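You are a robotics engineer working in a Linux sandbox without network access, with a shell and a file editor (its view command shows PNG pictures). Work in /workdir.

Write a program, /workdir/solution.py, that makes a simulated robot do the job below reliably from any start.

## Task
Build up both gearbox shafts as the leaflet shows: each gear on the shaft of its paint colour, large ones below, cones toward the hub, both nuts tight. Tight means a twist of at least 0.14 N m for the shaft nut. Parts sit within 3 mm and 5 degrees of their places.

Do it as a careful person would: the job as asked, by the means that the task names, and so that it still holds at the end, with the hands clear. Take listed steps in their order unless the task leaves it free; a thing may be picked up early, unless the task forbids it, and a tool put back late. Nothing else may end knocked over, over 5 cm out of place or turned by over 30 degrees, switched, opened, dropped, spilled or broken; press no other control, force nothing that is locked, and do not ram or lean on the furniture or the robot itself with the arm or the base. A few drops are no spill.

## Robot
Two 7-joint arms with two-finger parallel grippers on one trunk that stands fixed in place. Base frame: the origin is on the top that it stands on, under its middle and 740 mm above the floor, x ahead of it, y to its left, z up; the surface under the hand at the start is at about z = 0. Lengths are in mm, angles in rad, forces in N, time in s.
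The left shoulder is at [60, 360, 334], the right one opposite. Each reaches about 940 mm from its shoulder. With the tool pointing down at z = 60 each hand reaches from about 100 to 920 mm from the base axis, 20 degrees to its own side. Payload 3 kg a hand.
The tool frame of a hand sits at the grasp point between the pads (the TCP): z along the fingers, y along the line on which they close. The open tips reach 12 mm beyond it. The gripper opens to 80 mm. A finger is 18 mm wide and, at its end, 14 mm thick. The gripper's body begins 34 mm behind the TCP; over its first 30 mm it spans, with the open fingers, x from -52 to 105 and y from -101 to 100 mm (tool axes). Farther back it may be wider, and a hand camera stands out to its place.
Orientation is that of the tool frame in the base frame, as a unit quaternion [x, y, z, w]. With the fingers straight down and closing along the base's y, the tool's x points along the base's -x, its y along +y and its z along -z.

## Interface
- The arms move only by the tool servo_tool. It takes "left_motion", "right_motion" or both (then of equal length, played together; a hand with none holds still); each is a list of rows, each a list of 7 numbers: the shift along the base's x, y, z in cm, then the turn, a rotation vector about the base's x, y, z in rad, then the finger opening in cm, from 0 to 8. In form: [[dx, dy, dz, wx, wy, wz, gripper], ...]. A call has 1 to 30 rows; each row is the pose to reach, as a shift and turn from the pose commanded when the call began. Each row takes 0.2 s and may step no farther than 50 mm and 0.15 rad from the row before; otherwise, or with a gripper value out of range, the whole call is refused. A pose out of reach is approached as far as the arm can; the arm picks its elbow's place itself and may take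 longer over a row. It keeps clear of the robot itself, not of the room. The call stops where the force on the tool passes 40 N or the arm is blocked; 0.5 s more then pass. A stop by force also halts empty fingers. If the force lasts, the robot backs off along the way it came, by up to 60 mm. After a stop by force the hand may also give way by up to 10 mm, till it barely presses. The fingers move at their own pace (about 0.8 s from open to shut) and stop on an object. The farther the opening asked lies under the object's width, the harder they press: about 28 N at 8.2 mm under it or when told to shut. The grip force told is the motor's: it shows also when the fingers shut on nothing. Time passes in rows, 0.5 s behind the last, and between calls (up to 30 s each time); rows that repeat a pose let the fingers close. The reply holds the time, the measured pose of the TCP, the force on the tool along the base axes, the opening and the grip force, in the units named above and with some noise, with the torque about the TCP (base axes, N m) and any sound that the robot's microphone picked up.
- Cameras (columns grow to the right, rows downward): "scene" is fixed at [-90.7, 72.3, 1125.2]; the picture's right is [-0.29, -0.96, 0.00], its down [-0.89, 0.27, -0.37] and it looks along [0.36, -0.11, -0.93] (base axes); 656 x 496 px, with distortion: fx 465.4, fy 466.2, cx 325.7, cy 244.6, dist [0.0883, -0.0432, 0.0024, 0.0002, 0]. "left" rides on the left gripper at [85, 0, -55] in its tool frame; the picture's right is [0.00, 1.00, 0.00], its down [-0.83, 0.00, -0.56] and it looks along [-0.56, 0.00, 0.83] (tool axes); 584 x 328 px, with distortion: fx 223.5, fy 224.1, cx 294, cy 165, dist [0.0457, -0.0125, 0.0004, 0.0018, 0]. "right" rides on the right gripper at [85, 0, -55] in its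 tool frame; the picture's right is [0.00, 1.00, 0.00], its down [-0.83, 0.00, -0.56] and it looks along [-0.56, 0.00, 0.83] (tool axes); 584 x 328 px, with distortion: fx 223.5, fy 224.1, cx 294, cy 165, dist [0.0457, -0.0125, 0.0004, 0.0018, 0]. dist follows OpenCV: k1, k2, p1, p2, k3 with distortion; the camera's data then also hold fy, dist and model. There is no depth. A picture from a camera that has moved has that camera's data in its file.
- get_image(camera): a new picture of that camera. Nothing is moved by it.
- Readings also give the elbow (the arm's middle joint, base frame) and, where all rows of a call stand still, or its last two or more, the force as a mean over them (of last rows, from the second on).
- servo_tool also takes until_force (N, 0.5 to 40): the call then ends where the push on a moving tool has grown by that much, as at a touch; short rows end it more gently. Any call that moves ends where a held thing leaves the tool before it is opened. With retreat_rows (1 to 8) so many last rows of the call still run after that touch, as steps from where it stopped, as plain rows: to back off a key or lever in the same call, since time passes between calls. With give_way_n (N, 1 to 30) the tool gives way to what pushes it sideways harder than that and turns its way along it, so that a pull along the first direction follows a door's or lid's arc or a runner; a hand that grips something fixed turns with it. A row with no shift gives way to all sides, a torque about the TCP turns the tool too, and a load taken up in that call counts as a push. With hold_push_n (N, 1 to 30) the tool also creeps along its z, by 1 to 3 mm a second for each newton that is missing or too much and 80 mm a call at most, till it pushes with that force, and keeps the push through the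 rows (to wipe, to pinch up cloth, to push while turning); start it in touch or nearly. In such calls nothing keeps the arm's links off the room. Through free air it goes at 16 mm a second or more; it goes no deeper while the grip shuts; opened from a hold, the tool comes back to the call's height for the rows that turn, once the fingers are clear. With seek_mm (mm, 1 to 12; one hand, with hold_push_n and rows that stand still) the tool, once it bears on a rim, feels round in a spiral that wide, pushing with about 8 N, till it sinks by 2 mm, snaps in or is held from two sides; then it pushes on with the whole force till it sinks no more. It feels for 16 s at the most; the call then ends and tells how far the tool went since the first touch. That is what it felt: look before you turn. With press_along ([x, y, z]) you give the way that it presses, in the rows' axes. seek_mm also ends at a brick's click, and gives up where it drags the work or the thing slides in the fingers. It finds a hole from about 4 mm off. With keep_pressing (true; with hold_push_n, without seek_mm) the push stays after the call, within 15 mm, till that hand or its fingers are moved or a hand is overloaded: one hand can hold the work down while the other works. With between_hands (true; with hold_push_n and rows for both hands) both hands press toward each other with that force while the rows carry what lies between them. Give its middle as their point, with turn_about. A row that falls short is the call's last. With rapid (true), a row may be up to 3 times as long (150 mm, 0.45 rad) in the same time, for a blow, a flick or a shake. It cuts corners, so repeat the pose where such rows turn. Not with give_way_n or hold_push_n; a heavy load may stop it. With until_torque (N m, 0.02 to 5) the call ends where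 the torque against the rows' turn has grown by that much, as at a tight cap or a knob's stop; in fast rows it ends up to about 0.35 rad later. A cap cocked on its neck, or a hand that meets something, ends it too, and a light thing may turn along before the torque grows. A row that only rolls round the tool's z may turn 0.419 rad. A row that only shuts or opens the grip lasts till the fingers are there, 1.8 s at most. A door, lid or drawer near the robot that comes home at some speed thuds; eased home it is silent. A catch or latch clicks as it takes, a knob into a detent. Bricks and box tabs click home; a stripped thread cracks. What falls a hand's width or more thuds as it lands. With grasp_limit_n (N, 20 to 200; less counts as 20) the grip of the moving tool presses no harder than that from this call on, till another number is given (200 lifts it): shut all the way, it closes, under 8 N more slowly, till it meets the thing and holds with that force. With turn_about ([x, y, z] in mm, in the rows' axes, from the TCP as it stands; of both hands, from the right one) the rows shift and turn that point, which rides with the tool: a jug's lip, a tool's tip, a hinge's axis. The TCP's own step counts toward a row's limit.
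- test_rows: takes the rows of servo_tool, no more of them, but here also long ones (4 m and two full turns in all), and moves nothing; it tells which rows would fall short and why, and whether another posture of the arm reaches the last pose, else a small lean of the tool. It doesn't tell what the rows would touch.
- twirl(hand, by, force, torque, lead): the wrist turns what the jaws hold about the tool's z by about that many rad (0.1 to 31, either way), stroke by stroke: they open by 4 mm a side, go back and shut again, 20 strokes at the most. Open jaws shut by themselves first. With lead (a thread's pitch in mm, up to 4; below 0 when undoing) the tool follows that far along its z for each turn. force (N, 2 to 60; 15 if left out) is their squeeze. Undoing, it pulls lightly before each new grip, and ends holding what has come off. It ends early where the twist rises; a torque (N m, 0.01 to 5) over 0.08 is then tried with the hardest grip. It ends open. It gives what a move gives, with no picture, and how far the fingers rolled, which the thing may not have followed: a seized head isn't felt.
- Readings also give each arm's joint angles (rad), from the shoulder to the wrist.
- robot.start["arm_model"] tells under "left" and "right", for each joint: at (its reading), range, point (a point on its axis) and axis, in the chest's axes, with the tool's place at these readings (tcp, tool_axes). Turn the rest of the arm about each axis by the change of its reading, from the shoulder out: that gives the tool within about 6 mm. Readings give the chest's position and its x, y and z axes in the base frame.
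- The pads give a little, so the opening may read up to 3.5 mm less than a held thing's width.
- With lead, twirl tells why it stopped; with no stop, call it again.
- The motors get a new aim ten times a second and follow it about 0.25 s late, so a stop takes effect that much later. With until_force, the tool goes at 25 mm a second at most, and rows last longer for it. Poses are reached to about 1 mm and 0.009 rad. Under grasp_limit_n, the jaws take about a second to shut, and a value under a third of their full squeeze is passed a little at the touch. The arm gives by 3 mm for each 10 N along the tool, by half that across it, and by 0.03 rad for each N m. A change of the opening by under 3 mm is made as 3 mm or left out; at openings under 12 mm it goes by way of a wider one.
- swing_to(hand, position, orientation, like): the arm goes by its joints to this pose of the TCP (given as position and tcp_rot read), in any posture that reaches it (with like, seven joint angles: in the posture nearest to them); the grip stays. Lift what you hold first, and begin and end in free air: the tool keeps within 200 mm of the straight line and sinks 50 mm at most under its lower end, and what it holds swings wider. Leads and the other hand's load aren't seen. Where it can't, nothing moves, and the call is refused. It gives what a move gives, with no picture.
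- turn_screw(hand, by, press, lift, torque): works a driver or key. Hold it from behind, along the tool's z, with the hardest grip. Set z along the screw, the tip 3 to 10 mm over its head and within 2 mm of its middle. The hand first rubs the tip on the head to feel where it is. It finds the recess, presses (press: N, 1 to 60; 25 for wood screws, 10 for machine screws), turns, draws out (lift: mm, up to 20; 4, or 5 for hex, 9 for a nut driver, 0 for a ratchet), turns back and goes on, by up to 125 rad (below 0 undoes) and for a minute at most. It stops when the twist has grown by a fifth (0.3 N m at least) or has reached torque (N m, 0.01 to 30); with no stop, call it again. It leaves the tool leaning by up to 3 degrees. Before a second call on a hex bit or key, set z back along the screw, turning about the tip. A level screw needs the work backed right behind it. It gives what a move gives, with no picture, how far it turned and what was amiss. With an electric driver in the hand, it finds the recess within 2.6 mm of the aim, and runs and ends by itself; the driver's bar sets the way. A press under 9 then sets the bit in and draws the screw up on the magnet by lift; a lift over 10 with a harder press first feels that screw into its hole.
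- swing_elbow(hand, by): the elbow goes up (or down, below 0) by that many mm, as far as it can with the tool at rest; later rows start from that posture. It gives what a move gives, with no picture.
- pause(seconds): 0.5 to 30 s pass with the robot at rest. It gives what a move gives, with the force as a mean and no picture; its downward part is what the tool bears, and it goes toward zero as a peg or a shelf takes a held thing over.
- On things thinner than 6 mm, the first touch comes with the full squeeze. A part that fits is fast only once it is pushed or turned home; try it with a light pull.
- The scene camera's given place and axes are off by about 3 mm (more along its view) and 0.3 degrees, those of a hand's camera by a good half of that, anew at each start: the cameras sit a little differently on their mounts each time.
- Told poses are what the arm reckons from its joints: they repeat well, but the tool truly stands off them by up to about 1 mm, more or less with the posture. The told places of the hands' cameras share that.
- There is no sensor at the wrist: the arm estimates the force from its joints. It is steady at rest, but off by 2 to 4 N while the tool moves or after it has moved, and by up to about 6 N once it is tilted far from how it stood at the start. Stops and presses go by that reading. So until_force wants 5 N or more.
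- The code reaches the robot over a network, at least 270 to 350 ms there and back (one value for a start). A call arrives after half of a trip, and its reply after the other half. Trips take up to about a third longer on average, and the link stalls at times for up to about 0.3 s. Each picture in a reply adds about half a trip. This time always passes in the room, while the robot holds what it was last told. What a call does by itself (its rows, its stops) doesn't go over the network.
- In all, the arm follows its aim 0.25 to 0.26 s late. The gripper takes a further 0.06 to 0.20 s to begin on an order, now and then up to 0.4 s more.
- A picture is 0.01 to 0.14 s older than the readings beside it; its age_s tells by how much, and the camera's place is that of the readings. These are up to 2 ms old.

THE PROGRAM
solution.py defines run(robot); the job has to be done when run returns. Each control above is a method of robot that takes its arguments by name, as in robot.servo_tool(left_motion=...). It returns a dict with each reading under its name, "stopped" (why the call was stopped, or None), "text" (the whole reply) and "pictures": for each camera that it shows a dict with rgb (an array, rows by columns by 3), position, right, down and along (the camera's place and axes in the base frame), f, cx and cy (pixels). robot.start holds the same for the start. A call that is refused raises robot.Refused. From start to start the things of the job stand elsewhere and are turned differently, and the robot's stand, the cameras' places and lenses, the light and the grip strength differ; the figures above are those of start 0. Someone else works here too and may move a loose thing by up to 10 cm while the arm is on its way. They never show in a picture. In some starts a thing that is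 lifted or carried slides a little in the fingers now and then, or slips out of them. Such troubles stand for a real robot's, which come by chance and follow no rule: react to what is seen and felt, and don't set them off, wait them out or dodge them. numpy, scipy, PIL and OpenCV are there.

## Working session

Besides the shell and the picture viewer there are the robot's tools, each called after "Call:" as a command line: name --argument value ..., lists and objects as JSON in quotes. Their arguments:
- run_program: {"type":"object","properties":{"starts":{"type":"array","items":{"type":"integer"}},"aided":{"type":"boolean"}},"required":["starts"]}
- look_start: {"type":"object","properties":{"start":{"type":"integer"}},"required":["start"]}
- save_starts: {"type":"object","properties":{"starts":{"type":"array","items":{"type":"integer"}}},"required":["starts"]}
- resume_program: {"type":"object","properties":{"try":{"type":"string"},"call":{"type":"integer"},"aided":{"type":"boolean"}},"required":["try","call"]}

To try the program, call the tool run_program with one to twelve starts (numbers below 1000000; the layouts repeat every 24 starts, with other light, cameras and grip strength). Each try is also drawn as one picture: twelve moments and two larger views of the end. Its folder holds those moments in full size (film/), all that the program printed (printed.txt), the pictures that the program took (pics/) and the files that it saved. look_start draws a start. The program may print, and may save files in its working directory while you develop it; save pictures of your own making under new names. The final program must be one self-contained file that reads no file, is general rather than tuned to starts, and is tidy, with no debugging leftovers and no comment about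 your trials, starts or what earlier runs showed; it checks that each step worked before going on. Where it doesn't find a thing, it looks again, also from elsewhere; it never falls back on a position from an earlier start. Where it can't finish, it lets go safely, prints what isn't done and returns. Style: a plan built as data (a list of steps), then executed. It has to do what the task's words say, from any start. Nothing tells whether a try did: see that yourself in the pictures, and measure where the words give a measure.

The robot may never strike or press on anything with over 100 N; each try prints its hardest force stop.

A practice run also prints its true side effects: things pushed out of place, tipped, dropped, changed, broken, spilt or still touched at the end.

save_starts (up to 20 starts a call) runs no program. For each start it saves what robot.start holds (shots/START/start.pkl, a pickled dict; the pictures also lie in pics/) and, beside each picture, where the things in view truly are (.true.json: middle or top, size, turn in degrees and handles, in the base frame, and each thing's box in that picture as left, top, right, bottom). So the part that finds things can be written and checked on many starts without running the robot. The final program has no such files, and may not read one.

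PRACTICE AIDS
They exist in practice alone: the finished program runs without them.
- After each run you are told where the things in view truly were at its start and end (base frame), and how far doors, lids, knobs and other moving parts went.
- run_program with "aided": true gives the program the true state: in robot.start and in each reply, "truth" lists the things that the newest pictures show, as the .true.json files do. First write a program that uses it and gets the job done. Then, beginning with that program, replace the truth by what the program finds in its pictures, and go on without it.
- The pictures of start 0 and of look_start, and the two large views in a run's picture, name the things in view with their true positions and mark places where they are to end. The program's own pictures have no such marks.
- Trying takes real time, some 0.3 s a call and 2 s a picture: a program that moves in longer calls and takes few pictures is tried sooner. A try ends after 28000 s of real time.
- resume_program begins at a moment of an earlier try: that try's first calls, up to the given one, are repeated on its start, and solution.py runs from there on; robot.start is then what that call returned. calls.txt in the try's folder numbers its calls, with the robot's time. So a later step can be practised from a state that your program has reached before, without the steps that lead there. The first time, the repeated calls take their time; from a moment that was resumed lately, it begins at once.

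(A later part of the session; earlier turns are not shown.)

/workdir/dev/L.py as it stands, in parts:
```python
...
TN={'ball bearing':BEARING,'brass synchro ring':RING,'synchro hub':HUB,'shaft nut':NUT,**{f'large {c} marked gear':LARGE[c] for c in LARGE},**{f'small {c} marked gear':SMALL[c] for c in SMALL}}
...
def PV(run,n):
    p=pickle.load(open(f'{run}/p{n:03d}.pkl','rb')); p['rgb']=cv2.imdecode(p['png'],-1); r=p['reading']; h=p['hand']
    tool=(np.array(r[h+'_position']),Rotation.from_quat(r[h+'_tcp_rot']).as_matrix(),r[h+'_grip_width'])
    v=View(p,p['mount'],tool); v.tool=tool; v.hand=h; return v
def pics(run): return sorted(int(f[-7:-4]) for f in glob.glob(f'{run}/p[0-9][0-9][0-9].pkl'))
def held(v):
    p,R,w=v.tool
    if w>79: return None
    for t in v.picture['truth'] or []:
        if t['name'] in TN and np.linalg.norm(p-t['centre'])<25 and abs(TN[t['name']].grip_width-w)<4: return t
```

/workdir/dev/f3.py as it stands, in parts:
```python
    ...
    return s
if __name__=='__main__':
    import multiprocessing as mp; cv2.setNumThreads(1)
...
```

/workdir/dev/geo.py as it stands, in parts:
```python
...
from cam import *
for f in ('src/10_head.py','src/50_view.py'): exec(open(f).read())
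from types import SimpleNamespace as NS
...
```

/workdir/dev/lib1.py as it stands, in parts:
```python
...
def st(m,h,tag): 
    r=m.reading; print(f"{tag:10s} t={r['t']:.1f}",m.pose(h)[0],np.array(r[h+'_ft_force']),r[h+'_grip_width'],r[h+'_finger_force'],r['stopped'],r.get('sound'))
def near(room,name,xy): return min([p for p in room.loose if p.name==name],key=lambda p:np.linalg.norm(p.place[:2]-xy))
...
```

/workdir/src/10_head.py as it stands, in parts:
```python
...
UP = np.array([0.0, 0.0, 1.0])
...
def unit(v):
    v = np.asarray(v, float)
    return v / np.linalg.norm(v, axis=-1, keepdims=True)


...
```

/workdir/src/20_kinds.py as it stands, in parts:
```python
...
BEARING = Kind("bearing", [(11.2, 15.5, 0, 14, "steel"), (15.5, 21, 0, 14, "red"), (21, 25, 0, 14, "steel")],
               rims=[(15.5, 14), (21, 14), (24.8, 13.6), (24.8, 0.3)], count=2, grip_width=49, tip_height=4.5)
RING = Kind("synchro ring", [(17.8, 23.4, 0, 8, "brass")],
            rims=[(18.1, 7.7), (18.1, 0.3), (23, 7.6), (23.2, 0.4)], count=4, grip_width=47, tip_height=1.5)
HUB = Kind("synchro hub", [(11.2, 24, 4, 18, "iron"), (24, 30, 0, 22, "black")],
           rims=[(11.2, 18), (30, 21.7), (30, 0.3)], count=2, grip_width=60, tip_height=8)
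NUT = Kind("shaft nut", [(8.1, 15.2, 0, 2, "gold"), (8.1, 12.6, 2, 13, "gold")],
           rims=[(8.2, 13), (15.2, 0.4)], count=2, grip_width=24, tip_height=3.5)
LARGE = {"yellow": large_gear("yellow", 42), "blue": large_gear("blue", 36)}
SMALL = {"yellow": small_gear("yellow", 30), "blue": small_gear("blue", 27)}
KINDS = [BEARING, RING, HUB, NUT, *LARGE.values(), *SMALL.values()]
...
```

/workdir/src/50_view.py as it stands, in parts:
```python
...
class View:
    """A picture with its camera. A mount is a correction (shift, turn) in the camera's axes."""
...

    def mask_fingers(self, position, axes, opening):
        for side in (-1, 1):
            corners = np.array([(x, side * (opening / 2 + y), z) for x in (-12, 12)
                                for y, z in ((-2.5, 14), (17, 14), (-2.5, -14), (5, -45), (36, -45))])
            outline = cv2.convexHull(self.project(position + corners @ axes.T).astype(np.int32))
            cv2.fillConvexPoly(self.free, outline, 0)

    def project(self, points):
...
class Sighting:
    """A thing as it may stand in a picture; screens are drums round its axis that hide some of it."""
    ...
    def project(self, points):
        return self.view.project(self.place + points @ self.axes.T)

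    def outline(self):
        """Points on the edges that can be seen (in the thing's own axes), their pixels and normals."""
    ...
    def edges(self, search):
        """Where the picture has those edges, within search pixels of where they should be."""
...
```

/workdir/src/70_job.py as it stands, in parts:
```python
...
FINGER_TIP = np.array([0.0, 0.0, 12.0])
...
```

View /workdir/dev/a.png

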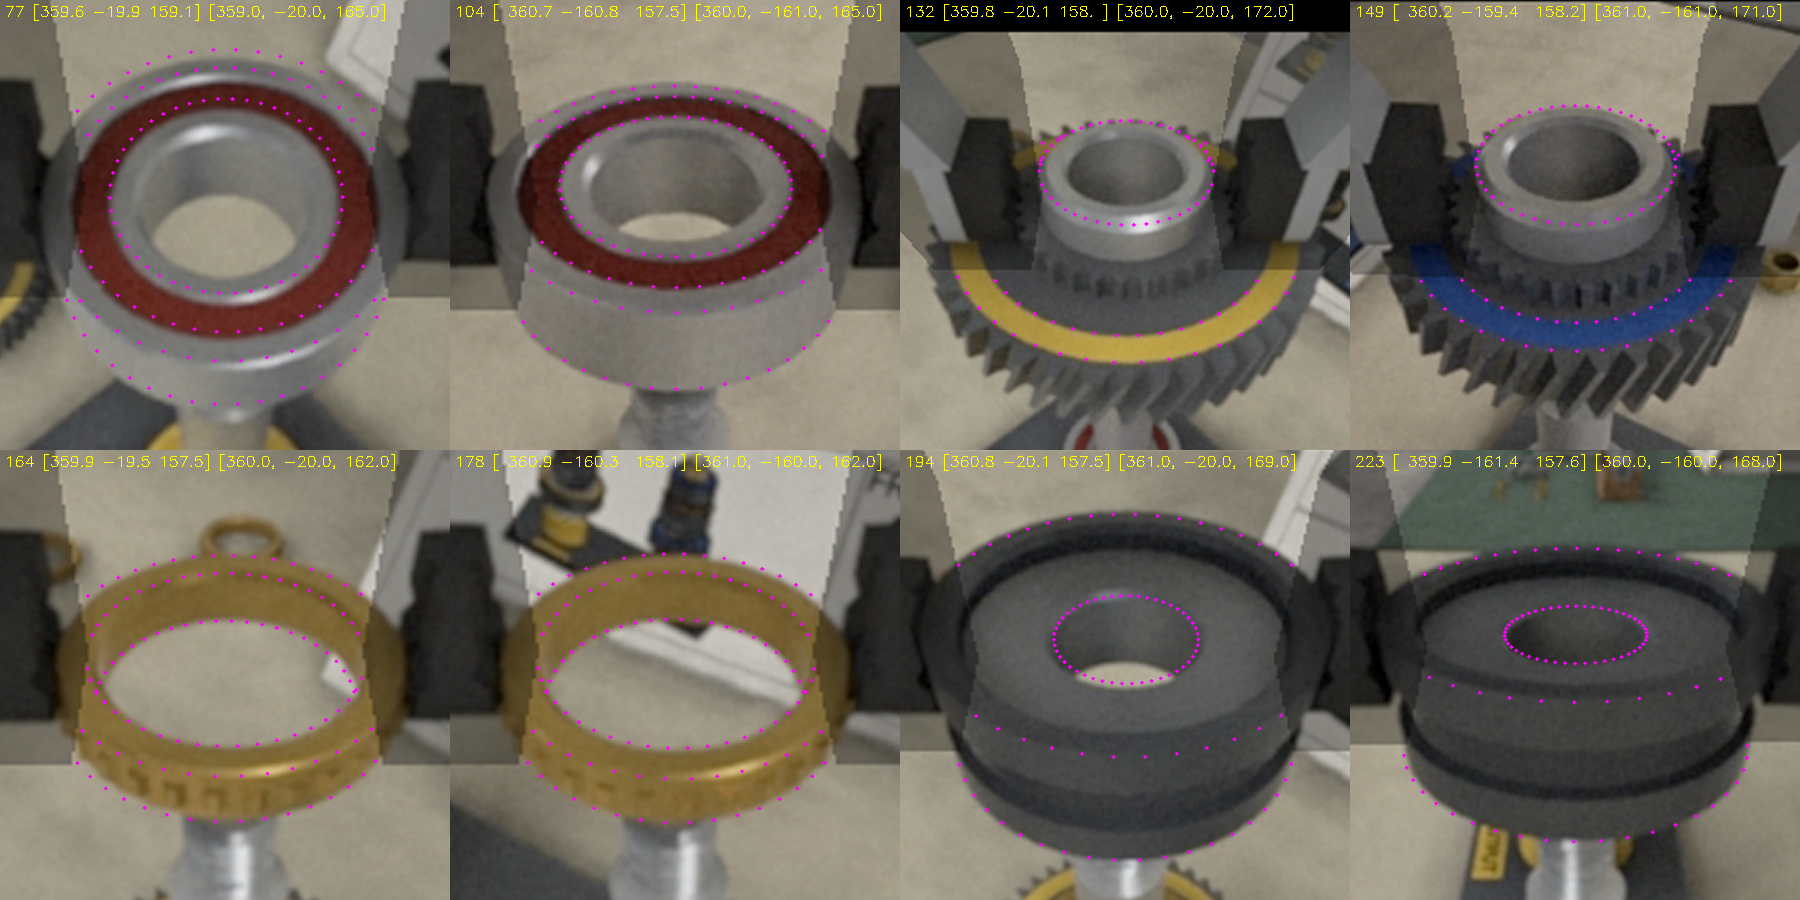

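```bash
cd /workdir; python - <<'E'
s=open('src/50_view.py').read()
s=s.replace('''    def mask_fingers(self, position, axes, opening):
        for side in (-1, 1):
            corners = np.array([(x, side * (opening / 2 + y), z) for x in (-12, 12)
                                for y, z in ((-2.5, 14), (17, 14), (-2.5, -14), (5, -45), (36, -45))])
''','''    def mask_fingers(self, position, axes, opening, holding=False):
        """Leaves out what the fingers hide; of a thing between them, only their near halves hide any."""
        inside = 0 if holding else -2
        for side in (-1, 1):
            corners = np.array([(x, side * (opening / 2 + y), z) for x in (4 if holding else -12, 12)
                                for y, z in ((inside, 14), (17, 14), (inside, -14), (5, -45), (36, -45))])
''')
open('src/50_view.py','w').write(s)
s=open('dev/L.py').read()
s=s.replace("v=View(p,p['mount'],tool); v.tool=tool;","v=View(p,p['mount'],(*tool,r[h+'_finger_force']>10)); v.tool=tool;")
open('dev/L.py','w').write(s)
E
cat > dev/g3.py <<'E'
from L import *
import dataclasses
def collect(runs,kinds):
    S=[]
    for run in runs:
        for n in pics(run):
            v=PV(run,n)
            if v.picture['mount'] is None or not v.picture['truth']: continue
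            p,R,w=v.tool; t=held(v)
            if t and v.picture['reading'][v.hand+'_finger_force']>10:
                k=TN[t['name']]; foot=p+R@FINGER_TIP-(k.tip_height+9*np.hypot(*R[:2,2]))*UP
                if k in kinds and np.linalg.norm(foot+k.height/2*UP-t['centre'])<1.3 and t['tilt']<1: S.append((v,k,foot,'held'))
            elif p[2]<90:
                for t in v.picture['truth']:
                    k=TN.get(t['name'])
                    if k in kinds and np.linalg.norm(p[:2]-t['centre'][:2])<35 and t['tilt']<1: S.append((v,k,np.array([*t['centre'][:2],0.]),'hover'))
    return S
def fitgeo(S,rims_of,x0):
    x=np.array(x0,float); n=len(x); X=np.hstack([x,np.zeros(3*len(S))]); X0=X.copy(); sp=np.hstack([[0.7]*n,[0.5,0.5,0.3]*len(S)])
    for search in (2.5,2,1.5,1.5):
        E=[]
        for i,(v,k,f,_) in enumerate(S):
            for j,rim in enumerate(rims_of(k,X[:n])):
                kk=dataclasses.replace(k,rims=[rim]); s=Sighting(v,kk,f+X[n+3*i:n+3*i+3])
                if len(s.outline()[0]): E.append((i,j,s.edges(search)))
        def miss(X,i,j,e):
            v,k,f,_=S[i]; r,z=rims_of(k,X[:n])[j]; p=e.points.copy(); p[:,:2]=unit(p[:,:2])*r; p[:,2]=z
            return ((v.project(p+f+X[n+3*i:n+3*i+3])-e.pixels)*e.normals).sum(1)
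        def res(X): return np.hstack([e.weights*np.sign(m)*np.sqrt(np.log1p((3*m/search)**2)) for i,j,e in E for m in [miss(X,i,j,e)]]+[(X-X0)/sp])
        X=least_squares(res,X,x_scale=sp,max_nfev=8).x
    print(S[0][1].name,len(S),[s[3] for s in S].count('held'),X[:n].reshape(-1,2).round(2).tolist(),'shift sd',X[n:].reshape(-1,3).std(0))
    for jj in range(len(rims_of(S[0][1],X[:n]))):
        for mode in('held','hover'):
            m=[(miss(X,i,j,e),e.weights) for i,j,e in E if j==jj and S[i][3]==mode]
            if m: a,w=np.hstack([a for a,_ in m]),np.hstack([w for _,w in m]); print(f'      {jj} {mode} n{len(a)} good {((abs(a)<0.6)&(w>0)).mean():.2f} w {w.mean():.2f}',end=';')
        print()
if __name__=='__main__':
    runs=sorted(glob.glob(sys.argv[1])); P=lambda k,x:x.reshape(-1,2)
    A=collect(runs,KINDS); sel=lambda ks:[s for s in A if s[1] in ks][:14]
    G=lambda k,x:x.reshape(-1,2)+np.array([[k.radius+1,0]]*2+[[0,0]]*(len(x)//2-2))
    for ks,f,x in (([BEARING],P,[15.5,14,21,14,24.8,13.6,24.8,0.3,11.5,0.3]),([RING],P,[18.1,7.7,18.1,.3,22.6,7.6,22.8,.4]),([HUB],P,[11.2,18,30,21.7,30,.3,26,22]),([NUT],P,[8.2,13,15.2,.4]),
        (list(LARGE.values()),G,[-11,14.2,-5,14.2,16,27.2,12,26.8]),(list(SMALL.values()),G,[-11,27.5,-5,27.5,12,26.8])):
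        if sel(ks): fitgeo(sel(ks),f,x)
E
python dev/g3.py 'runs/027_*'; sed -n '/## fit a synchro hub on the blue/,/## fit a synchro ring/p' runs/027_start73/log.txt | grep -vE "fit |loc |found [0-9]|pic|TROUB" | cut -c1-60 | uniq -c | head -30; grep -c . runs/027_start73/calls.txt; sed -n 198,235p runs/027_start73/calls.txt | tr '\n' ';'
```

```text
bearing 4 2 [[15.71, 13.25], [20.87, 13.37], [25.18, 13.16], [24.94, -0.1], [11.44, 0.61]] shift sd [0.42 0.39 0.71]
      0 held n96 good 0.91 w 1.00;      0 hover n96 good 1.00 w 1.00;
      1 held n96 good 0.95 w 1.00;      1 hover n96 good 0.96 w 1.00;
      2 held n79 good 0.75 w 0.70;      2 hover n96 good 0.79 w 0.64;
      3 held n44 good 0.82 w 0.74;      3 hover n43 good 0.60 w 0.54;
      4 held n34 good 0.97 w 1.00;      4 hover n46 good 0.87 w 1.00;
synchro ring 5 2 [[17.5, 6.66], [17.68, 0.61], [22.96, 7.03], [23.17, 0.89]] shift sd [0.29 0.43 0.12]
      0 held n96 good 0.77 w 0.64;      0 hover n144 good 0.82 w 0.75;
      1 held n50 good 0.90 w 1.00;      1 hover n83 good 0.71 w 0.66;
      2 held n62 good 0.61 w 0.59;      2 hover n144 good 0.78 w 0.84;
      3 held n41 good 0.66 w 0.85;      3 hover n69 good 0.58 w 0.94;
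synchro hub 3 1 [[11.23, 17.31], [29.88, 21.96], [29.85, 0.38], [25.78, 22.1]] shift sd [0.4  0.33 0.35]
      0 held n48 good 0.60 w 0.63;      0 hover n96 good 0.53 w 0.90;
      1 held n39 good 0.87 w 0.73;      1 hover n96 good 0.90 w 0.86;
      2 held n22 good 0.86 w 0.91;      2 hover n45 good 0.78 w 0.91;
      3 held n48 good 0.60 w 0.60;      3 hover n96 good 0.48 w 0.65;
large yellow gear 3 1 [[-10.75, 14.04], [-4.83, 14.0], [15.39, 27.57], [11.23, 26.45]] shift sd [0.26 0.09 0.13]
      0 held n22 good 0.91 w 0.93;      0 hover n81 good 0.81 w 0.97;
      1 held n26 good 0.81 w 0.95;      1 hover n96 good 0.96 w 0.97;
      2 held n48 good 0.71 w 0.79;      2 hover n96 good 0.70 w 0.80;
      3 held n48 good 0.85 w 0.89;      3 hover n96 good 0.70 w 0.88;
      1     200  387.7 swing_ r [ 496.4 -468.   184.5] [-0.9 -0.1  1
      1     201  391.0 swing_ r [ 237.2 -815.7  369.2] [0.9 1.5 0.4]
      1     202  392.3 servo_ l [237.  815.9 368.6] [-0.2 -0.2  0.8]
      1     203  396.0 swing_ l [649.6 384.7 571.5] [-0.8  1.7  1.3]
      1     204  398.7 swing_ l [ 486.3 -248.8  461.2] [ 1.2 -0.8  0
      2       !! swing_to left swing_to was refused: it found no way
      1     205  401.0 swing_ l [ 453.8 -282.8  332.5] [ 0.3 -0.6  0
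      2       !! swing_to left swing_to was refused: it found no way
      1     206  403.4 swing_ l [ 368.4 -300.9  185.6] [ 1.1 -1.8  0
      5       !! swing_to left swing_to was refused: it found no way
      1     207  406.4 swing_ l [ 334.5 -342.3  160.9] [ 1.  -2.1 -1
      4       !! swing_to left swing_to was refused: it found no way
      1     208  409.5 swing_ l [ 333.8 -342.7  199.9] [ 1.2 -2.9 -0
      2       !! swing_to left swing_to was refused: it found no way
      1     209  411.6 swing_ l [ 333. -343.  239.] [ 0.  -2.5 -0.8]
      4       !! swing_to left swing_to was refused: it found no way
      1     210  414.0 swing_ l [ 333.8 -342.2  277.8] [ 0.5 -2.3 -1
      2       !! swing_to left swing_to was refused: it found no way
      1     211  416.1 swing_ l [ 365.4 -350.   208.1] [ 1.1 -2.7 -1
      2       !! swing_to left swing_to was refused: it found no way
      1     212  419.7 swing_ l [603.7 235.3 538.1] [ 0.2 -1.  -0.7]
      1     213  423.3 swing_ l [238.1 815.9 368. ] [ 1.1 -0.8 -0.5]
      1     214  426.4 swing_ r [ 598.9 -590.3  358.5] [0.3 2.  0. ]
      1     215  429.6 swing_ r [ 244.1 -321.8   70.5] [0.8 0.2 0.3]
      1    way 87 right 18 yaw -150 tilt 12 [ 0.06  0.27  0.41  2.73
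      1     217  434.6 servo_ r [ 237.8 -326.6   21.7] [-0.2  0.3  2
      1     218  436.4 servo_ r [ 237.8 -326.4   21.5] [ 0.1 -0.3  1
      1     219  437.6 servo_ r [ 244.8 -321.2   71. ] [-2.3  0.4 -1
      1     220  440.1 swing_ r [ 480.3 -335.6  203.2] [ 0.2  0.1 -2
      3       !! swing_to right swing_to was refused: it found no wa
238
198 383.3 s servo_tool;199 383.6 s get_image;200 387.7 s swing_to;201 391.0 s swing_to;202 392.3 s servo_tool;203 396.0 s swing_to;204 398.7 s swing_to;205 401.0 s swing_to;206 403.4 s swing_to;207 406.4 s swing_to;208 409.5 s swing_to;209 411.6 s swing_to;210 414.0 s swing_to;211 416.1 s swing_to;212 419.7 s swing_to;213 423.3 s swing_to;214 426.4 s swing_to;215 429.6 s swing_to;216 429.9 s get_image;217 434.6 s servo_tool;218 436.4 s servo_tool;219 437.6 s servo_tool;220 440.1 s swing_to;221 443.9 s swing_to;222 446.4 s swing_to;223 446.7 s get_image;224 448.1 s servo_tool;225 451.2 s servo_tool;226 452.8 s servo_tool;227 454.9 s servo_tool;228 455.2 s get_image;229 458.1 s swing_to;230 460.7 s swing_to;231 461.9 s servo_tool;232 465.9 s swing_to;233 466.1 s get_image;234 469.5 s servo_tool;235 471.3 s servo_tool;
```

```bash
cd /workdir; wc -l src/*.py dev/wrap.py; cat src/10_head.py src/20_kinds.py src/30_arm.py src/40_motion.py
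```

```text
   42 src/10_head.py
   88 src/20_kinds.py
  186 src/30_arm.py
  219 src/40_motion.py
  199 src/50_view.py
  178 src/60_find.py
  287 src/70_job.py
   18 src/80_plan.py
   55 dev/wrap.py
 1272 total
"""Builds up both gearbox shafts as the leaflet shows.

The hand cameras survey the bench and measure the shafts. Each part is then looked at
from close by, picked up, measured in the fingers, threaded on its shaft and checked on
its seat. Last, the nuts are run down and tightened. Lengths are in mm, angles in rad.
"""
from dataclasses import dataclass, field

import cv2
import numpy as np
from scipy.ndimage import gaussian_filter, map_coordinates
from scipy.optimize import least_squares
from scipy.sparse.csgraph import dijkstra
from scipy.spatial.transform import Rotation

HANDS = ("left", "right")
UP = np.array([0.0, 0.0, 1.0])


class Trouble(Exception):
    """A step did not go as it should."""


def unit(v):
    v = np.asarray(v, float)
    return v / np.linalg.norm(v, axis=-1, keepdims=True)


def turn(rotvec):
    return Rotation.from_rotvec(rotvec).as_matrix()


def tool_axes(yaw, tilt=0.0):
    """Fingers down, turned by yaw and tilted about the line of closing (camera up if > 0)."""
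    return turn([0, 0, yaw]) @ turn([0, tilt, 0]) @ np.diag([-1.0, 1.0, -1.0])


def beads(start, end, radius):
    """A row of spheres (x, y, z, radius) that fills a capsule."""
    count = int(np.ceil(np.linalg.norm(np.subtract(end, start)) / radius)) + 1
    return np.column_stack([np.linspace(start, end, count), np.full(count, radius)])


# ---------------------------------------------------------------- the things of the job

LEAFLET_WIDTH, LEAFLET_HEIGHT, LEAFLET_LEAN = 420.0, 265.0, np.radians(63)
PLATE_HALF, PLATE_TOP = np.array([136.0, 56.0]), 14.0
SHAFT_TOP, SHAFT_SPACING = 138.0, 140.0

# Red, green and blue of a face and of a wall, as shares of the bench top's colour.
MATERIALS = {
    "steel": ((0.77, 0.82, 0.96), (0.42, 0.44, 0.50)),
    "iron": ((0.38, 0.41, 0.48), (0.22, 0.23, 0.26)),
    "black": ((0.26, 0.28, 0.33), (0.22, 0.23, 0.24)),
    "brass": ((0.68, 0.54, 0.26), (0.45, 0.35, 0.17)),
    "gold": ((0.72, 0.66, 0.40), (0.46, 0.39, 0.19)),
    "yellow": ((1.28, 1.08, 0.42), (0.95, 0.78, 0.25)),
    "blue": ((0.22, 0.38, 0.98), (0.14, 0.24, 0.62)),
    "red": ((0.48, 0.18, 0.20), (0.48, 0.18, 0.20))}


@dataclass(eq=False)
class Kind:
    """A round thing, the way up it has on the shaft. Heights count from its foot."""
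    name: str
    drums: list                 # inner radius, outer radius, foot, top, material
    rims: list                  # radius and height of the circles that show as edges
    walls: list = ()            # radius, foot and top of the walls that show as edges
    count: int = 1
    grip_width: float = 0.0
    tip_height: float = 0.0     # how low the finger tips go to grip it

    def __post_init__(self):
        self.solids = np.array([drum[:4] for drum in self.drums], float)
        self.bore, self.radius = self.solids[:, 0].min(), self.solids[:, 1].max()
        self.height = self.solids[:, 3].max()


def large_gear(colour, radius):
    return Kind(f"large {colour} gear",
                [(11.2, 17.1, 0, 27.5, "steel"), (17.1, 23.5, 0, 19, "iron"), (23.5, radius - 11, 0, 14, "iron"),
                 (radius - 11, radius - 5, 0, 14, colour), (radius - 5, radius - 1, 0, 14, "iron")],
                rims=[(radius - 11, 14.2), (radius - 5, 14.2), (16.8, 27.2)], grip_width=46, tip_height=14.7)


def small_gear(colour, radius):
    return Kind(f"small {colour} gear",
                [(11.2, 14.5, 0, 27.5, "steel"), (14.5, 17.1, 0, 8.5, "steel"), (14.5, 23.5, 8.5, 13.5, "iron"),
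                 (14.5, radius - 11, 13.5, 27.5, "iron"), (radius - 11, radius - 5, 13.5, 27.5, colour),
                 (radius - 5, radius - 1, 13.5, 27.5, "iron")],
                rims=[(radius - 11, 27.5), (radius - 5, 27.5)], grip_width=2 * radius, tip_height=14)


def shaft_kind(colour):
    return Kind(f"{colour} shaft",
                [(0, 46, 0, 14, "black"), (0, 28.3, 14, 32.4, colour), (0, 15.2, 32.4, 40, "steel"),
                 (0, 11, 40, 119, "steel"), (0, 8, 119, SHAFT_TOP - 0.5, "steel")],
                rims=[(6.9, SHAFT_TOP), (28.3, 32.4), (28.3, 14)],
                walls=[(8, 124, 135), (11, 44, 116), (28.3, 16, 30)])


BEARING = Kind("bearing", [(11.2, 15.5, 0, 14, "steel"), (15.5, 21, 0, 14, "red"), (21, 25, 0, 14, "steel")],
               rims=[(15.5, 14), (21, 14), (24.8, 13.6), (24.8, 0.3)], count=2, grip_width=49, tip_height=4.5)
RING = Kind("synchro ring", [(17.8, 23.4, 0, 8, "brass")],
            rims=[(18.1, 7.7), (18.1, 0.3), (23, 7.6), (23.2, 0.4)], count=4, grip_width=47, tip_height=1.5)
HUB = Kind("synchro hub", [(11.2, 24, 4, 18, "iron"), (24, 30, 0, 22, "black")],
           rims=[(11.2, 18), (30, 21.7), (30, 0.3)], count=2, grip_width=60, tip_height=8)
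NUT = Kind("shaft nut", [(8.1, 15.2, 0, 2, "gold"), (8.1, 12.6, 2, 13, "gold")],
           rims=[(8.2, 13), (15.2, 0.4)], count=2, grip_width=24, tip_height=3.5)
LARGE = {"yellow": large_gear("yellow", 42), "blue": large_gear("blue", 36)}
SMALL = {"yellow": small_gear("yellow", 30), "blue": small_gear("blue", 27)}
KINDS = [BEARING, RING, HUB, NUT, *LARGE.values(), *SMALL.values()]
SHAFTS = {colour: shaft_kind(colour) for colour in ("yellow", "blue")}


@dataclass(eq=False)
class Part:
    kind: Kind
    place: np.ndarray


@dataclass(eq=False)
class Shaft:
    colour: str
    place: np.ndarray
    stack: list = field(default_factory=list)       # kind and seat of what is on it
    measured: dict = field(default_factory=dict)    # its place as each arm reckons it

    def drums(self):
        return [(14, SHAFT_TOP), (30, 33)] + [(kind.radius, seat + kind.height) for kind, seat in self.stack]

# ---------------------------------------------------------------- arms and room

# Capsules (link, start, end, radius) from the arm's foot, with all joints at zero.
LINK_SHAPES = [
    (0, (-85, 0, 55), (0, 0, 55), 80), (0, (0, 0, 110), (0, 0, 140), 70),
    (1, (0, 0, 190), (0, -70, 334), 58), (2, (0, 70, 334), (0, 0, 480), 58),
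    (3, (0, 0, 530), (82, 52, 650), 58), (4, (82, -52, 650), (0, 0, 760), 58),
    (5, (0, 0, 790), (0, 10, 830), 56), (5, (0, 50, 860), (0, 90, 960), 34),
    (5, (0, 76, 1034), (0, 76, 1034), 54), (6, (0, 0, 1034), (0, 0, 1034), 52),
    (6, (-88, 0, 1000), (-88, 0, 1110), 46)]
# Capsules in the tool frame: palm, body, wrist handle, camera with its stalk.
HAND_SHAPES = [
    ((0, -82, -54), (0, 82, -54), 21), ((0, -72, -88), (0, 72, -88), 32),
    ((0, -65, -122), (0, 65, -122), 26), ((40, 0, -85), (85, 0, -57), 20)]
# The camera mast between the arms, in the base frame.
MAST = np.vstack([
    beads((0, 0, 10), (0, 0, 40), 48), beads((0, 0, 70), (0, 0, 90), 32),
    beads((-110, 0, 112), (48, 0, 112), 26), beads((-10, 0, 130), (-165, 0, 720), 28),
    beads((-165, 0, 720), (-165, 0, 900), 28), beads((-150, 0, 1000), (-150, 0, 1000), 130)])
REACH_LIMIT_X = 745.0


class Arm:
    """Kinematics and rough shape of one arm; every method takes a batch of postures."""

    def __init__(self, start, hand):
        model = start["arm_model"][hand]
        chest, axes = np.array(start["chest position"]), np.array(start["chest axes"])
        self.at = np.array(model["at"])
        self.low, self.high = np.array(model["range"]).T
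        self.points = chest + np.array(model["point"]) @ axes
        self.axes = unit(np.array(model["axis"]) @ axes)
        self.tcp = chest + np.array(model["tcp"]) @ axes
        self.tool = Rotation.from_matrix((np.array(model["tool_axes"]) @ axes).T).as_matrix()
        self.foot = self.points[0] * [1, 1, 0]
        self.side = np.sign(self.foot[1])

        turns, shifts = self.links(np.zeros(7))
        centres, radii, owners = [], [], []
        for link, *capsule in LINK_SHAPES:
            row = beads(*capsule)
            centres.append((row[:, :3] + self.foot - shifts[0, link]) @ turns[0, link])
            radii.append(row[:, 3])
            owners += [link] * len(row)
        for capsule in HAND_SHAPES:
            row = beads(*capsule)
            centres.append(self.tcp + row[:, :3] @ self.tool.T)
            radii.append(row[:, 3])
            owners += [7] * len(row)
        self.centres, self.radii, self.owners = np.vstack(centres), np.hstack(radii), np.array(owners)

    def links(self, q):
        """How each link has turned and shifted since the start."""
        q = np.atleast_2d(q)
        turns, shifts = [np.tile(np.eye(3), (len(q), 1, 1))], [np.zeros((len(q), 3))]
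        for j in range(7):
            step = turn(np.outer(q[:, j] - self.at[j], self.axes[j]))
            offset = self.points[j] - step @ self.points[j]
            shifts.append(shifts[-1] + np.einsum("nab,nb->na", turns[-1], offset))
            turns.append(turns[-1] @ step)
        return np.stack(turns, 1), np.stack(shifts, 1)

    def pose(self, q):
        turns, shifts = self.links(q)
        return turns[:, 7] @ self.tcp + shifts[:, 7], turns[:, 7] @ self.tool

    def spheres(self, q):
        turns, shifts = self.links(q)
        return np.einsum("nkab,kb->nka", turns[:, self.owners], self.centres) + shifts[:, self.owners]

    def slack(self, q):
        """The distance to the nearest joint limit."""
        return np.minimum(q - self.low, self.high - q).min(-1)

    def linearise(self, q, position, axes):
        """How far the tool is from the poses, and how the joints move it (300 mm count as 1 rad)."""
        turns, shifts = self.links(q)
        tcp = turns[:, 7] @ self.tcp + shifts[:, 7]
        twist = Rotation.from_matrix(axes @ (turns[:, 7] @ self.tool).transpose(0, 2, 1))
        lines = np.einsum("njab,jb->nja", turns[:, :7], self.axes)
        pivots = np.einsum("njab,jb->nja", turns[:, :7], self.points) + shifts[:, :7]
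        return (np.hstack([(position - tcp) / 300, twist.as_rotvec()]),
                np.concatenate([np.cross(lines, tcp[:, None] - pivots) / 300, lines], 2))

    def solve(self, position, axes, q, steps=40):
        """Postures near q that put the tool at the poses, and which of them get there."""
        q = np.array(np.atleast_2d(q), float)
        for left in range(steps, 0, -1):
            error, jac = self.linearise(q, position, axes)
            inverse = jac @ np.linalg.inv(jac.transpose(0, 2, 1) @ jac + 1e-4 * np.eye(6))
            ease = np.maximum(self.low + 0.35 - q, 0) - np.maximum(q - self.high + 0.35, 0)
            ease *= 0.5 * (left > 4)
            step = ease + np.einsum("nja,na->nj", inverse, error - np.einsum("nja,nj->na", jac, ease))
            step /= np.maximum(1, np.abs(step).max(1, keepdims=True) / 0.4)
            q = np.clip(q + step, self.low + 0.02, self.high - 0.02)
        return q, np.linalg.norm(self.linearise(q, position, axes)[0], axis=1) < 2e-3

    def shifted(self, start, shift):
        """Postures with the tool shifted; it may lean a little where that spares the joints."""
        q, (position, axes) = start, self.pose(start)
        weight = np.array([100, 100, 100, 3, 3, 10])
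        for _ in range(5):
            error, jac = self.linearise(q, position + shift, axes)
            pull = np.einsum("nja,na->nj", jac * weight, error * weight) + start - q
            normal = (jac * weight) @ (jac * weight).transpose(0, 2, 1) + np.eye(7)
            q = q + np.linalg.solve(normal, pull[..., None])[..., 0]
        return q

    def bearing(self, position):
        return np.arctan2(position[1] - self.foot[1], position[0] - self.foot[0])

    def seed(self, position, yaw, wrist=0.0):
        """A first guess with the elbow up and the forearm rolled by wrist."""
        bearing = self.bearing(position)
        middle = (self.low[6] + self.high[6]) / 2
        roll = (self.side * (yaw - bearing) - wrist - middle + np.pi) % (2 * np.pi) - np.pi + middle
        if wrist:
            return np.array([-self.side * bearing, 0.4, 0.0, 2.6, wrist, 0.2 - 0.1 * abs(wrist), roll])
        return np.array([-self.side * bearing, 0.2, 0.0, 2.1, 0.0, 0.85, roll])


@dataclass
class Room:
    """What the arms have to keep clear of."""
    leaflet: np.ndarray = None
    shafts: dict = field(default_factory=dict)
    loose: list = field(default_factory=list)

    def leaflet_gap(self, points):
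        if self.leaflet is None:
            return np.maximum(470 - points[..., 0], points[..., 2] - LEAFLET_HEIGHT)
        x, y, z = np.moveaxis((points - [*self.leaflet[:2], 0]) @ turn([0, 0, self.leaflet[2]]), -1, 0)
        front = z * np.cos(LEAFLET_LEAN) - x * np.sin(LEAFLET_LEAN)
        across = np.maximum(front, z - LEAFLET_HEIGHT)
        aside = np.abs(y) - LEAFLET_WIDTH / 2
        return np.hypot(np.maximum(across, 0), np.maximum(aside, 0)) + np.minimum(np.maximum(across, aside), 0)

    def gap(self, points, skip=None):
        """The distance from points to the nearest thing on the bench, but for skip."""
        gap = np.minimum(self.leaflet_gap(points), REACH_LIMIT_X - points[..., 0])
        drums = [(part.place, part.kind.radius, part.kind.height) for part in self.loose if part is not skip]
        for shaft in self.shafts.values():
            if shaft is not skip:
                drums += [(shaft.place, *drum) for drum in shaft.drums()]
        for place, radius, top in drums:
            out = np.linalg.norm(points[..., :2] - place[:2], axis=-1) - radius
            over = points[..., 2] - top
            gap = np.minimum(gap, np.hypot(np.maximum(out, 0), np.maximum(over, 0)))
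        if self.shafts:
            middle, axes = self.plate()
            beyond = np.abs((points - middle) @ axes) - [*PLATE_HALF, PLATE_TOP]
            gap = np.minimum(gap, np.linalg.norm(np.maximum(beyond, 0), axis=-1))
        return gap

    def plate(self):
        a, b = (shaft.place * [1, 1, 0] for shaft in self.shafts.values())
        return (a + b) / 2, np.column_stack([unit(b - a), np.cross(UP, unit(b - a)), UP])

    def blocks(self):
        """The corners of convex blocks round everything but the loose parts."""
        blocks = [prism(bead[:3], bead[3], -0.7 * bead[3], 0.7 * bead[3]) for bead in MAST if bead[2] < 400]
        if self.leaflet is not None:
            depth = LEAFLET_HEIGHT / np.tan(LEAFLET_LEAN)
            corners = np.array([(x, side * (LEAFLET_WIDTH / 2 + 5), z) for side in (-1, 1)
                                for x, z in ((-4, 0), (depth, LEAFLET_HEIGHT), (depth + 60, 0))])
            blocks.append(corners @ turn([0, 0, self.leaflet[2]]).T + [*self.leaflet[:2], 0])
        if self.shafts:
            middle, axes = self.plate()
            corners = np.array([(x, y, z) for x in (-1, 1) for y in (-1, 1) for z in (0, 1)])
            blocks.append(corners * [*PLATE_HALF + 2, PLATE_TOP] @ axes.T + middle)
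        for shaft in self.shafts.values():
            blocks += [prism(shaft.place, radius + 2, 0, top) for radius, top in shaft.drums()]
        return blocks


def prism(place, radius, low, high):
    angles = np.linspace(0, 2 * np.pi, 12, endpoint=False)
    return place + np.array([(radius * np.cos(a), radius * np.sin(a), z) for a in angles for z in (low, high)])


def sphere_gap(centres, radii, others, other_radii):
    """The least gap between two sets of spheres, for each posture."""
    between = np.linalg.norm(centres[:, :, None] - others[:, None], axis=-1)
    return (between - radii[:, None] - other_radii).min((1, 2))


# ---------------------------------------------------------------- moving

PARKED = np.array([-1.2, -0.2, 0.0, 2.2, 0.0, 1.14, 0.0])
FULLY_OPEN = 80.0


def other(hand):
    return "right" if hand == "left" else "left"


@dataclass
class Way:
    """A pose of a tool, and the posture from which it goes there in a straight line."""
    hand: str
    position: np.ndarray
    axes: np.ndarray
    start: np.ndarray
    merit: float


class Mover:
    """Moves the hands, and keeps the latest readings."""

    def __init__(self, robot, room):
        self.robot, self.room, self.reading = robot, room, robot.start
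        self.arms = {hand: Arm(robot.start, hand) for hand in HANDS}
        self.aim = {hand: self.pose(hand) for hand in HANDS}
        self.asked = {hand: FULLY_OPEN for hand in HANDS}
        self.load = {hand: None for hand in HANDS}
        self.random = np.random.default_rng(0)

    def pose(self, hand):
        return (np.array(self.reading[f"{hand}_position"], float),
                Rotation.from_quat(self.reading[f"{hand}_tcp_rot"]).as_matrix())

    def posture(self, hand):
        return np.array(self.reading[f"{hand}_joint angles"], float)

    def width(self, hand):
        return self.reading[f"{hand}_grip_width"]

    def call(self, control, **arguments):
        try:
            reply = getattr(self.robot, control)(**arguments)
        except self.robot.Refused as refusal:
            raise Trouble(f"{control} was refused: {refusal}") from None
        self.reading = {**self.reading, **reply}
        return reply

    def margin(self, hand, q, opening=None, skip=None, idle_posture=None):
        """How much room to spare (mm, below 0 for too little) the arm has in each posture."""
        arm, idle = self.arms[hand], self.arms[other(hand)]
        idle_posture = self.posture(other(hand)) if idle_posture is None else idle_posture
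        centres, radii = arm.spheres(q), arm.radii
        half = (self.width(hand) if opening is None else opening) / 2 + 7
        tips = np.vstack([beads((0, side * half, 2), (0, side * half, -24), 10) for side in (-1, 1)])
        if self.load[hand] is not None:
            tips = np.vstack([tips, self.load[hand]])
        position, axes = arm.pose(q)
        tip_centres = position[:, None] + np.einsum("nab,kb->nka", axes, tips[:, :3])
        near, far, end = arm.owners <= 2, arm.owners >= 3, arm.owners >= 5
        moving = np.concatenate([centres[:, far], tip_centres], 1)
        moving_radii = np.hstack([radii[far], tips[:, 3]])
        return np.min([
            sphere_gap(centres[:, end], radii[end], centres[:, near], radii[near]) - 25,
            sphere_gap(moving, moving_radii, idle.spheres(idle_posture), idle.radii) - 25,
            sphere_gap(moving, moving_radii, MAST[None, :, :3], MAST[:, 3]) - 12,
            (self.room.gap(centres[:, far], skip) - radii[far]).min(1) - 10,
            (centres[:, far, 2] - radii[far]).min(1) - 5,
            2 * (self.room.gap(tip_centres, skip) - tips[:, 3]).min(1) - 6,
            300 * (arm.slack(q) - 0.03)], 0)

    def stopovers(self, hand, ends, count):
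        """Clear postures that a swing may pass through: over its ends, and scattered between them."""
        arm = self.arms[hand]
        places, axes, seeds = [], [], []
        for q in ends:
            (position,), (now,) = arm.pose(q)
            outward = unit((position - arm.foot) * [1, 1, 0])
            for rise in (40, 100, 180):
                for out in (-80, 0, 70, 150):
                    places.append(position + rise * UP + out * outward)
                    axes.append(now)
                    seeds.append(q)
        q, found = arm.solve(np.array(places), np.array(axes), np.array(seeds), 20)
        share = np.clip(self.random.uniform(-0.3, 1.3, (count, 3)), 0, 1)[:, [0, 1, 1, 1, 2, 2, 2]]
        scattered = (ends[0] + share * (ends[1] - ends[0])
                     + self.random.uniform(0, 1, (count, 1)) * [0, -0.6, 0, -0.4, 0, 0, 0]
                     + self.random.normal(size=(count, 7)) * [0.25, 0.2, 0.2, 0.2, 0.2, 0.25, 0.3])
        q = np.vstack([q[found], scattered])
        return q[(self.margin(hand, q) > 15) & (arm.pose(q)[1][:, 2, 2] < -0.6)]

    def swing_is_clear(self, hand, start, end):
        share = np.linspace(0, 1, max(8, int(np.abs(end - start).max() / 0.04)))
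        q = start + share[:, None] * (end - start)
        path, axes = self.arms[hand].pose(q)
        line = path[0] + share[:, None] * (path[-1] - path[0])
        if np.linalg.norm(path - line, axis=1).max() > 180 or path[:, 2].min() < line[:, 2].min() - 8:
            return False
        if self.load[hand] is not None and axes[:, 2, 2].max() > -0.6:
            return False
        margin = self.margin(hand, q)
        travelled = np.linalg.norm(path - path[0], axis=1), np.linalg.norm(path - path[-1], axis=1)
        wanted = np.minimum(margin[0] - 3 + 0.1 * travelled[0], margin[-1] - 3 + 0.1 * travelled[1])
        return bool((margin >= np.minimum(wanted, 15)).all())

    def route(self, hand, nodes, barred):
        """The shortest chain of clear swings from the first node to the second, or None."""
        cost = np.linalg.norm((nodes[:, None] - nodes) * [1.5, 1.5, 1, 1, 0.7, 0.7, 0.4], axis=-1)
        cost = 0.8 + cost + 0.15 * cost ** 2
        cleared = set()
        for _ in range(250):
            toward = dijkstra(cost, indices=1, return_predecessors=True)[1]
            chain = [0]
            while chain[-1] > 1 or chain == [0]:
                chain.append(toward[chain[-1]])
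            if chain[-1] < 0:
                break
            for a, b in zip(chain, chain[1:]):
                refused = any(np.allclose(nodes[[a, b]], pair, atol=0.05) for pair in barred)
                if (a, b) not in cleared and (refused or not self.swing_is_clear(hand, nodes[a], nodes[b])):
                    cost[a, b] = cost[b, a] = 0
                    break
                cleared.add((a, b))
            else:
                return nodes[chain]
        return None

    def swing(self, hand, goal):
        """Goes by the joints to a posture, round whatever is in the way; tells whether it got there."""
        barred = []
        for count in (0, 100, 200, 200, 400, 400):
            nodes = np.array([self.posture(hand), goal])
            if np.abs(nodes[0] - goal).max() < 0.02:
                return True
            if count:
                nodes = np.vstack([nodes, self.stopovers(hand, nodes, count)])
            chain = self.route(hand, nodes, barred)
            if chain is None:
                continue
            for q in chain[1:]:
                if not self.try_swing(hand, q):
                    barred.append(np.array([self.posture(hand), q]))
                    break
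            else:
                return True
        return False

    def try_swing(self, hand, q):
        (position,), (axes,) = self.arms[hand].pose(q)
        try:
            self.call("swing_to", hand=hand, position=position.tolist(), like=q.tolist(),
                      orientation=Rotation.from_matrix(axes).as_quat().tolist())
        except Trouble:
            return False
        self.aim[hand] = position, axes
        if self.reading["stopped"]:
            self.aim[hand] = self.pose(hand)
            raise Trouble(f"the {hand} arm was stopped: {self.reading['stopped']}")
        return True

    def rows(self, hand, position, axes, pace):
        start, start_axes = self.aim[hand]
        shift, twist = position - start, Rotation.from_matrix(axes @ start_axes.T).as_rotvec()
        count = int(np.clip(np.ceil(max(np.linalg.norm(shift) / pace, np.linalg.norm(twist) / 0.12)), 1, 26))
        return [[*(shift * i / count / 10).tolist(), *(twist * i / count).tolist(), self.asked[hand] / 10]
                for i in range(1, count + 1)]

    def glide(self, hand, position=None, axes=None, opening=None, pace=25, rest=0, **options):
        """Moves the tool in a straight line; tells whether it got there."""
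        position = self.aim[hand][0] if position is None else np.asarray(position, float)
        axes = self.aim[hand][1] if axes is None else axes
        if opening is not None:
            self.asked[hand] = float(np.clip(opening, 0, FULLY_OPEN))
        rows = self.rows(hand, position, axes, pace)
        self.call("servo_tool", **{f"{hand}_motion": rows + rows[-1:] * rest}, **options)
        arrived = not self.reading["stopped"] and np.linalg.norm(self.pose(hand)[0] - position) < 3
        self.aim[hand] = self.pose(hand) if self.reading["stopped"] else (position, axes)
        return arrived

    def posture_for(self, hand, position, axes, seed):
        q, found = self.arms[hand].solve(np.asarray(position, float), axes, seed)
        if not found[0]:
            raise Trouble(f"the {hand} hand cannot reach {np.round(position)}")
        return q[0]

    def ways(self, hand, poses, opening, skip):
        """The clear ways to some poses, each given as (position, axes, way back, demerit)."""
        arm = self.arms[hand]
        cramped = np.linalg.norm(poses[0][0][:2] - arm.foot[:2]) < 340 or poses[0][1][2, 2] > -0.8
        wrists = (0, -1.4, 1.4, -2.5, 2.5) if cramped else (0,)
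        positions, axes, backs, demerits = (np.array(column) for column in zip(*poses * len(wrists)))
        seeds = [arm.seed(position, np.arctan2(-tool[0, 1], tool[1, 1]), wrist)
                 for wrist in wrists for position, tool, *_ in poses]
        q, found = arm.solve(positions, axes, seeds)
        if not found.any():
            return []
        q, positions, axes, backs, demerits = (column[found] for column in (q, positions, axes, backs, demerits))
        starts = arm.shifted(q, backs)
        margin = np.minimum(*(self.margin(hand, each, opening, skip, PARKED) for each in (q, starts)))
        merits = (np.minimum(margin, 30) + 40 * np.minimum(np.minimum(arm.slack(q), arm.slack(starts)), 0.3)
                  - np.abs(q - [0, 0, 0, 0, 0, 0, -0.8]) @ [0, 0, 5, 0, 3, 0, 1] - demerits)
        return [Way(hand, positions[i], axes[i], starts[i], merits[i]) for i in np.flatnonzero(margin > 0)]

    def begin(self, ways, opening=None):
        """Goes to the start of the best of some ways that can be reached, and returns that way."""
        for way in sorted(ways, key=lambda way: -way.merit)[:5]:
            self.park(other(way.hand))
            if opening is not None and abs(self.width(way.hand) - opening) > 3:
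                self.glide(way.hand, opening=opening)
            if self.swing(way.hand, way.start):
                return way
        raise Trouble("no hand finds a clear way there")

    def park(self, hand):
        if not self.swing(hand, PARKED):
            raise Trouble(f"the {hand} arm finds no clear way back")
```

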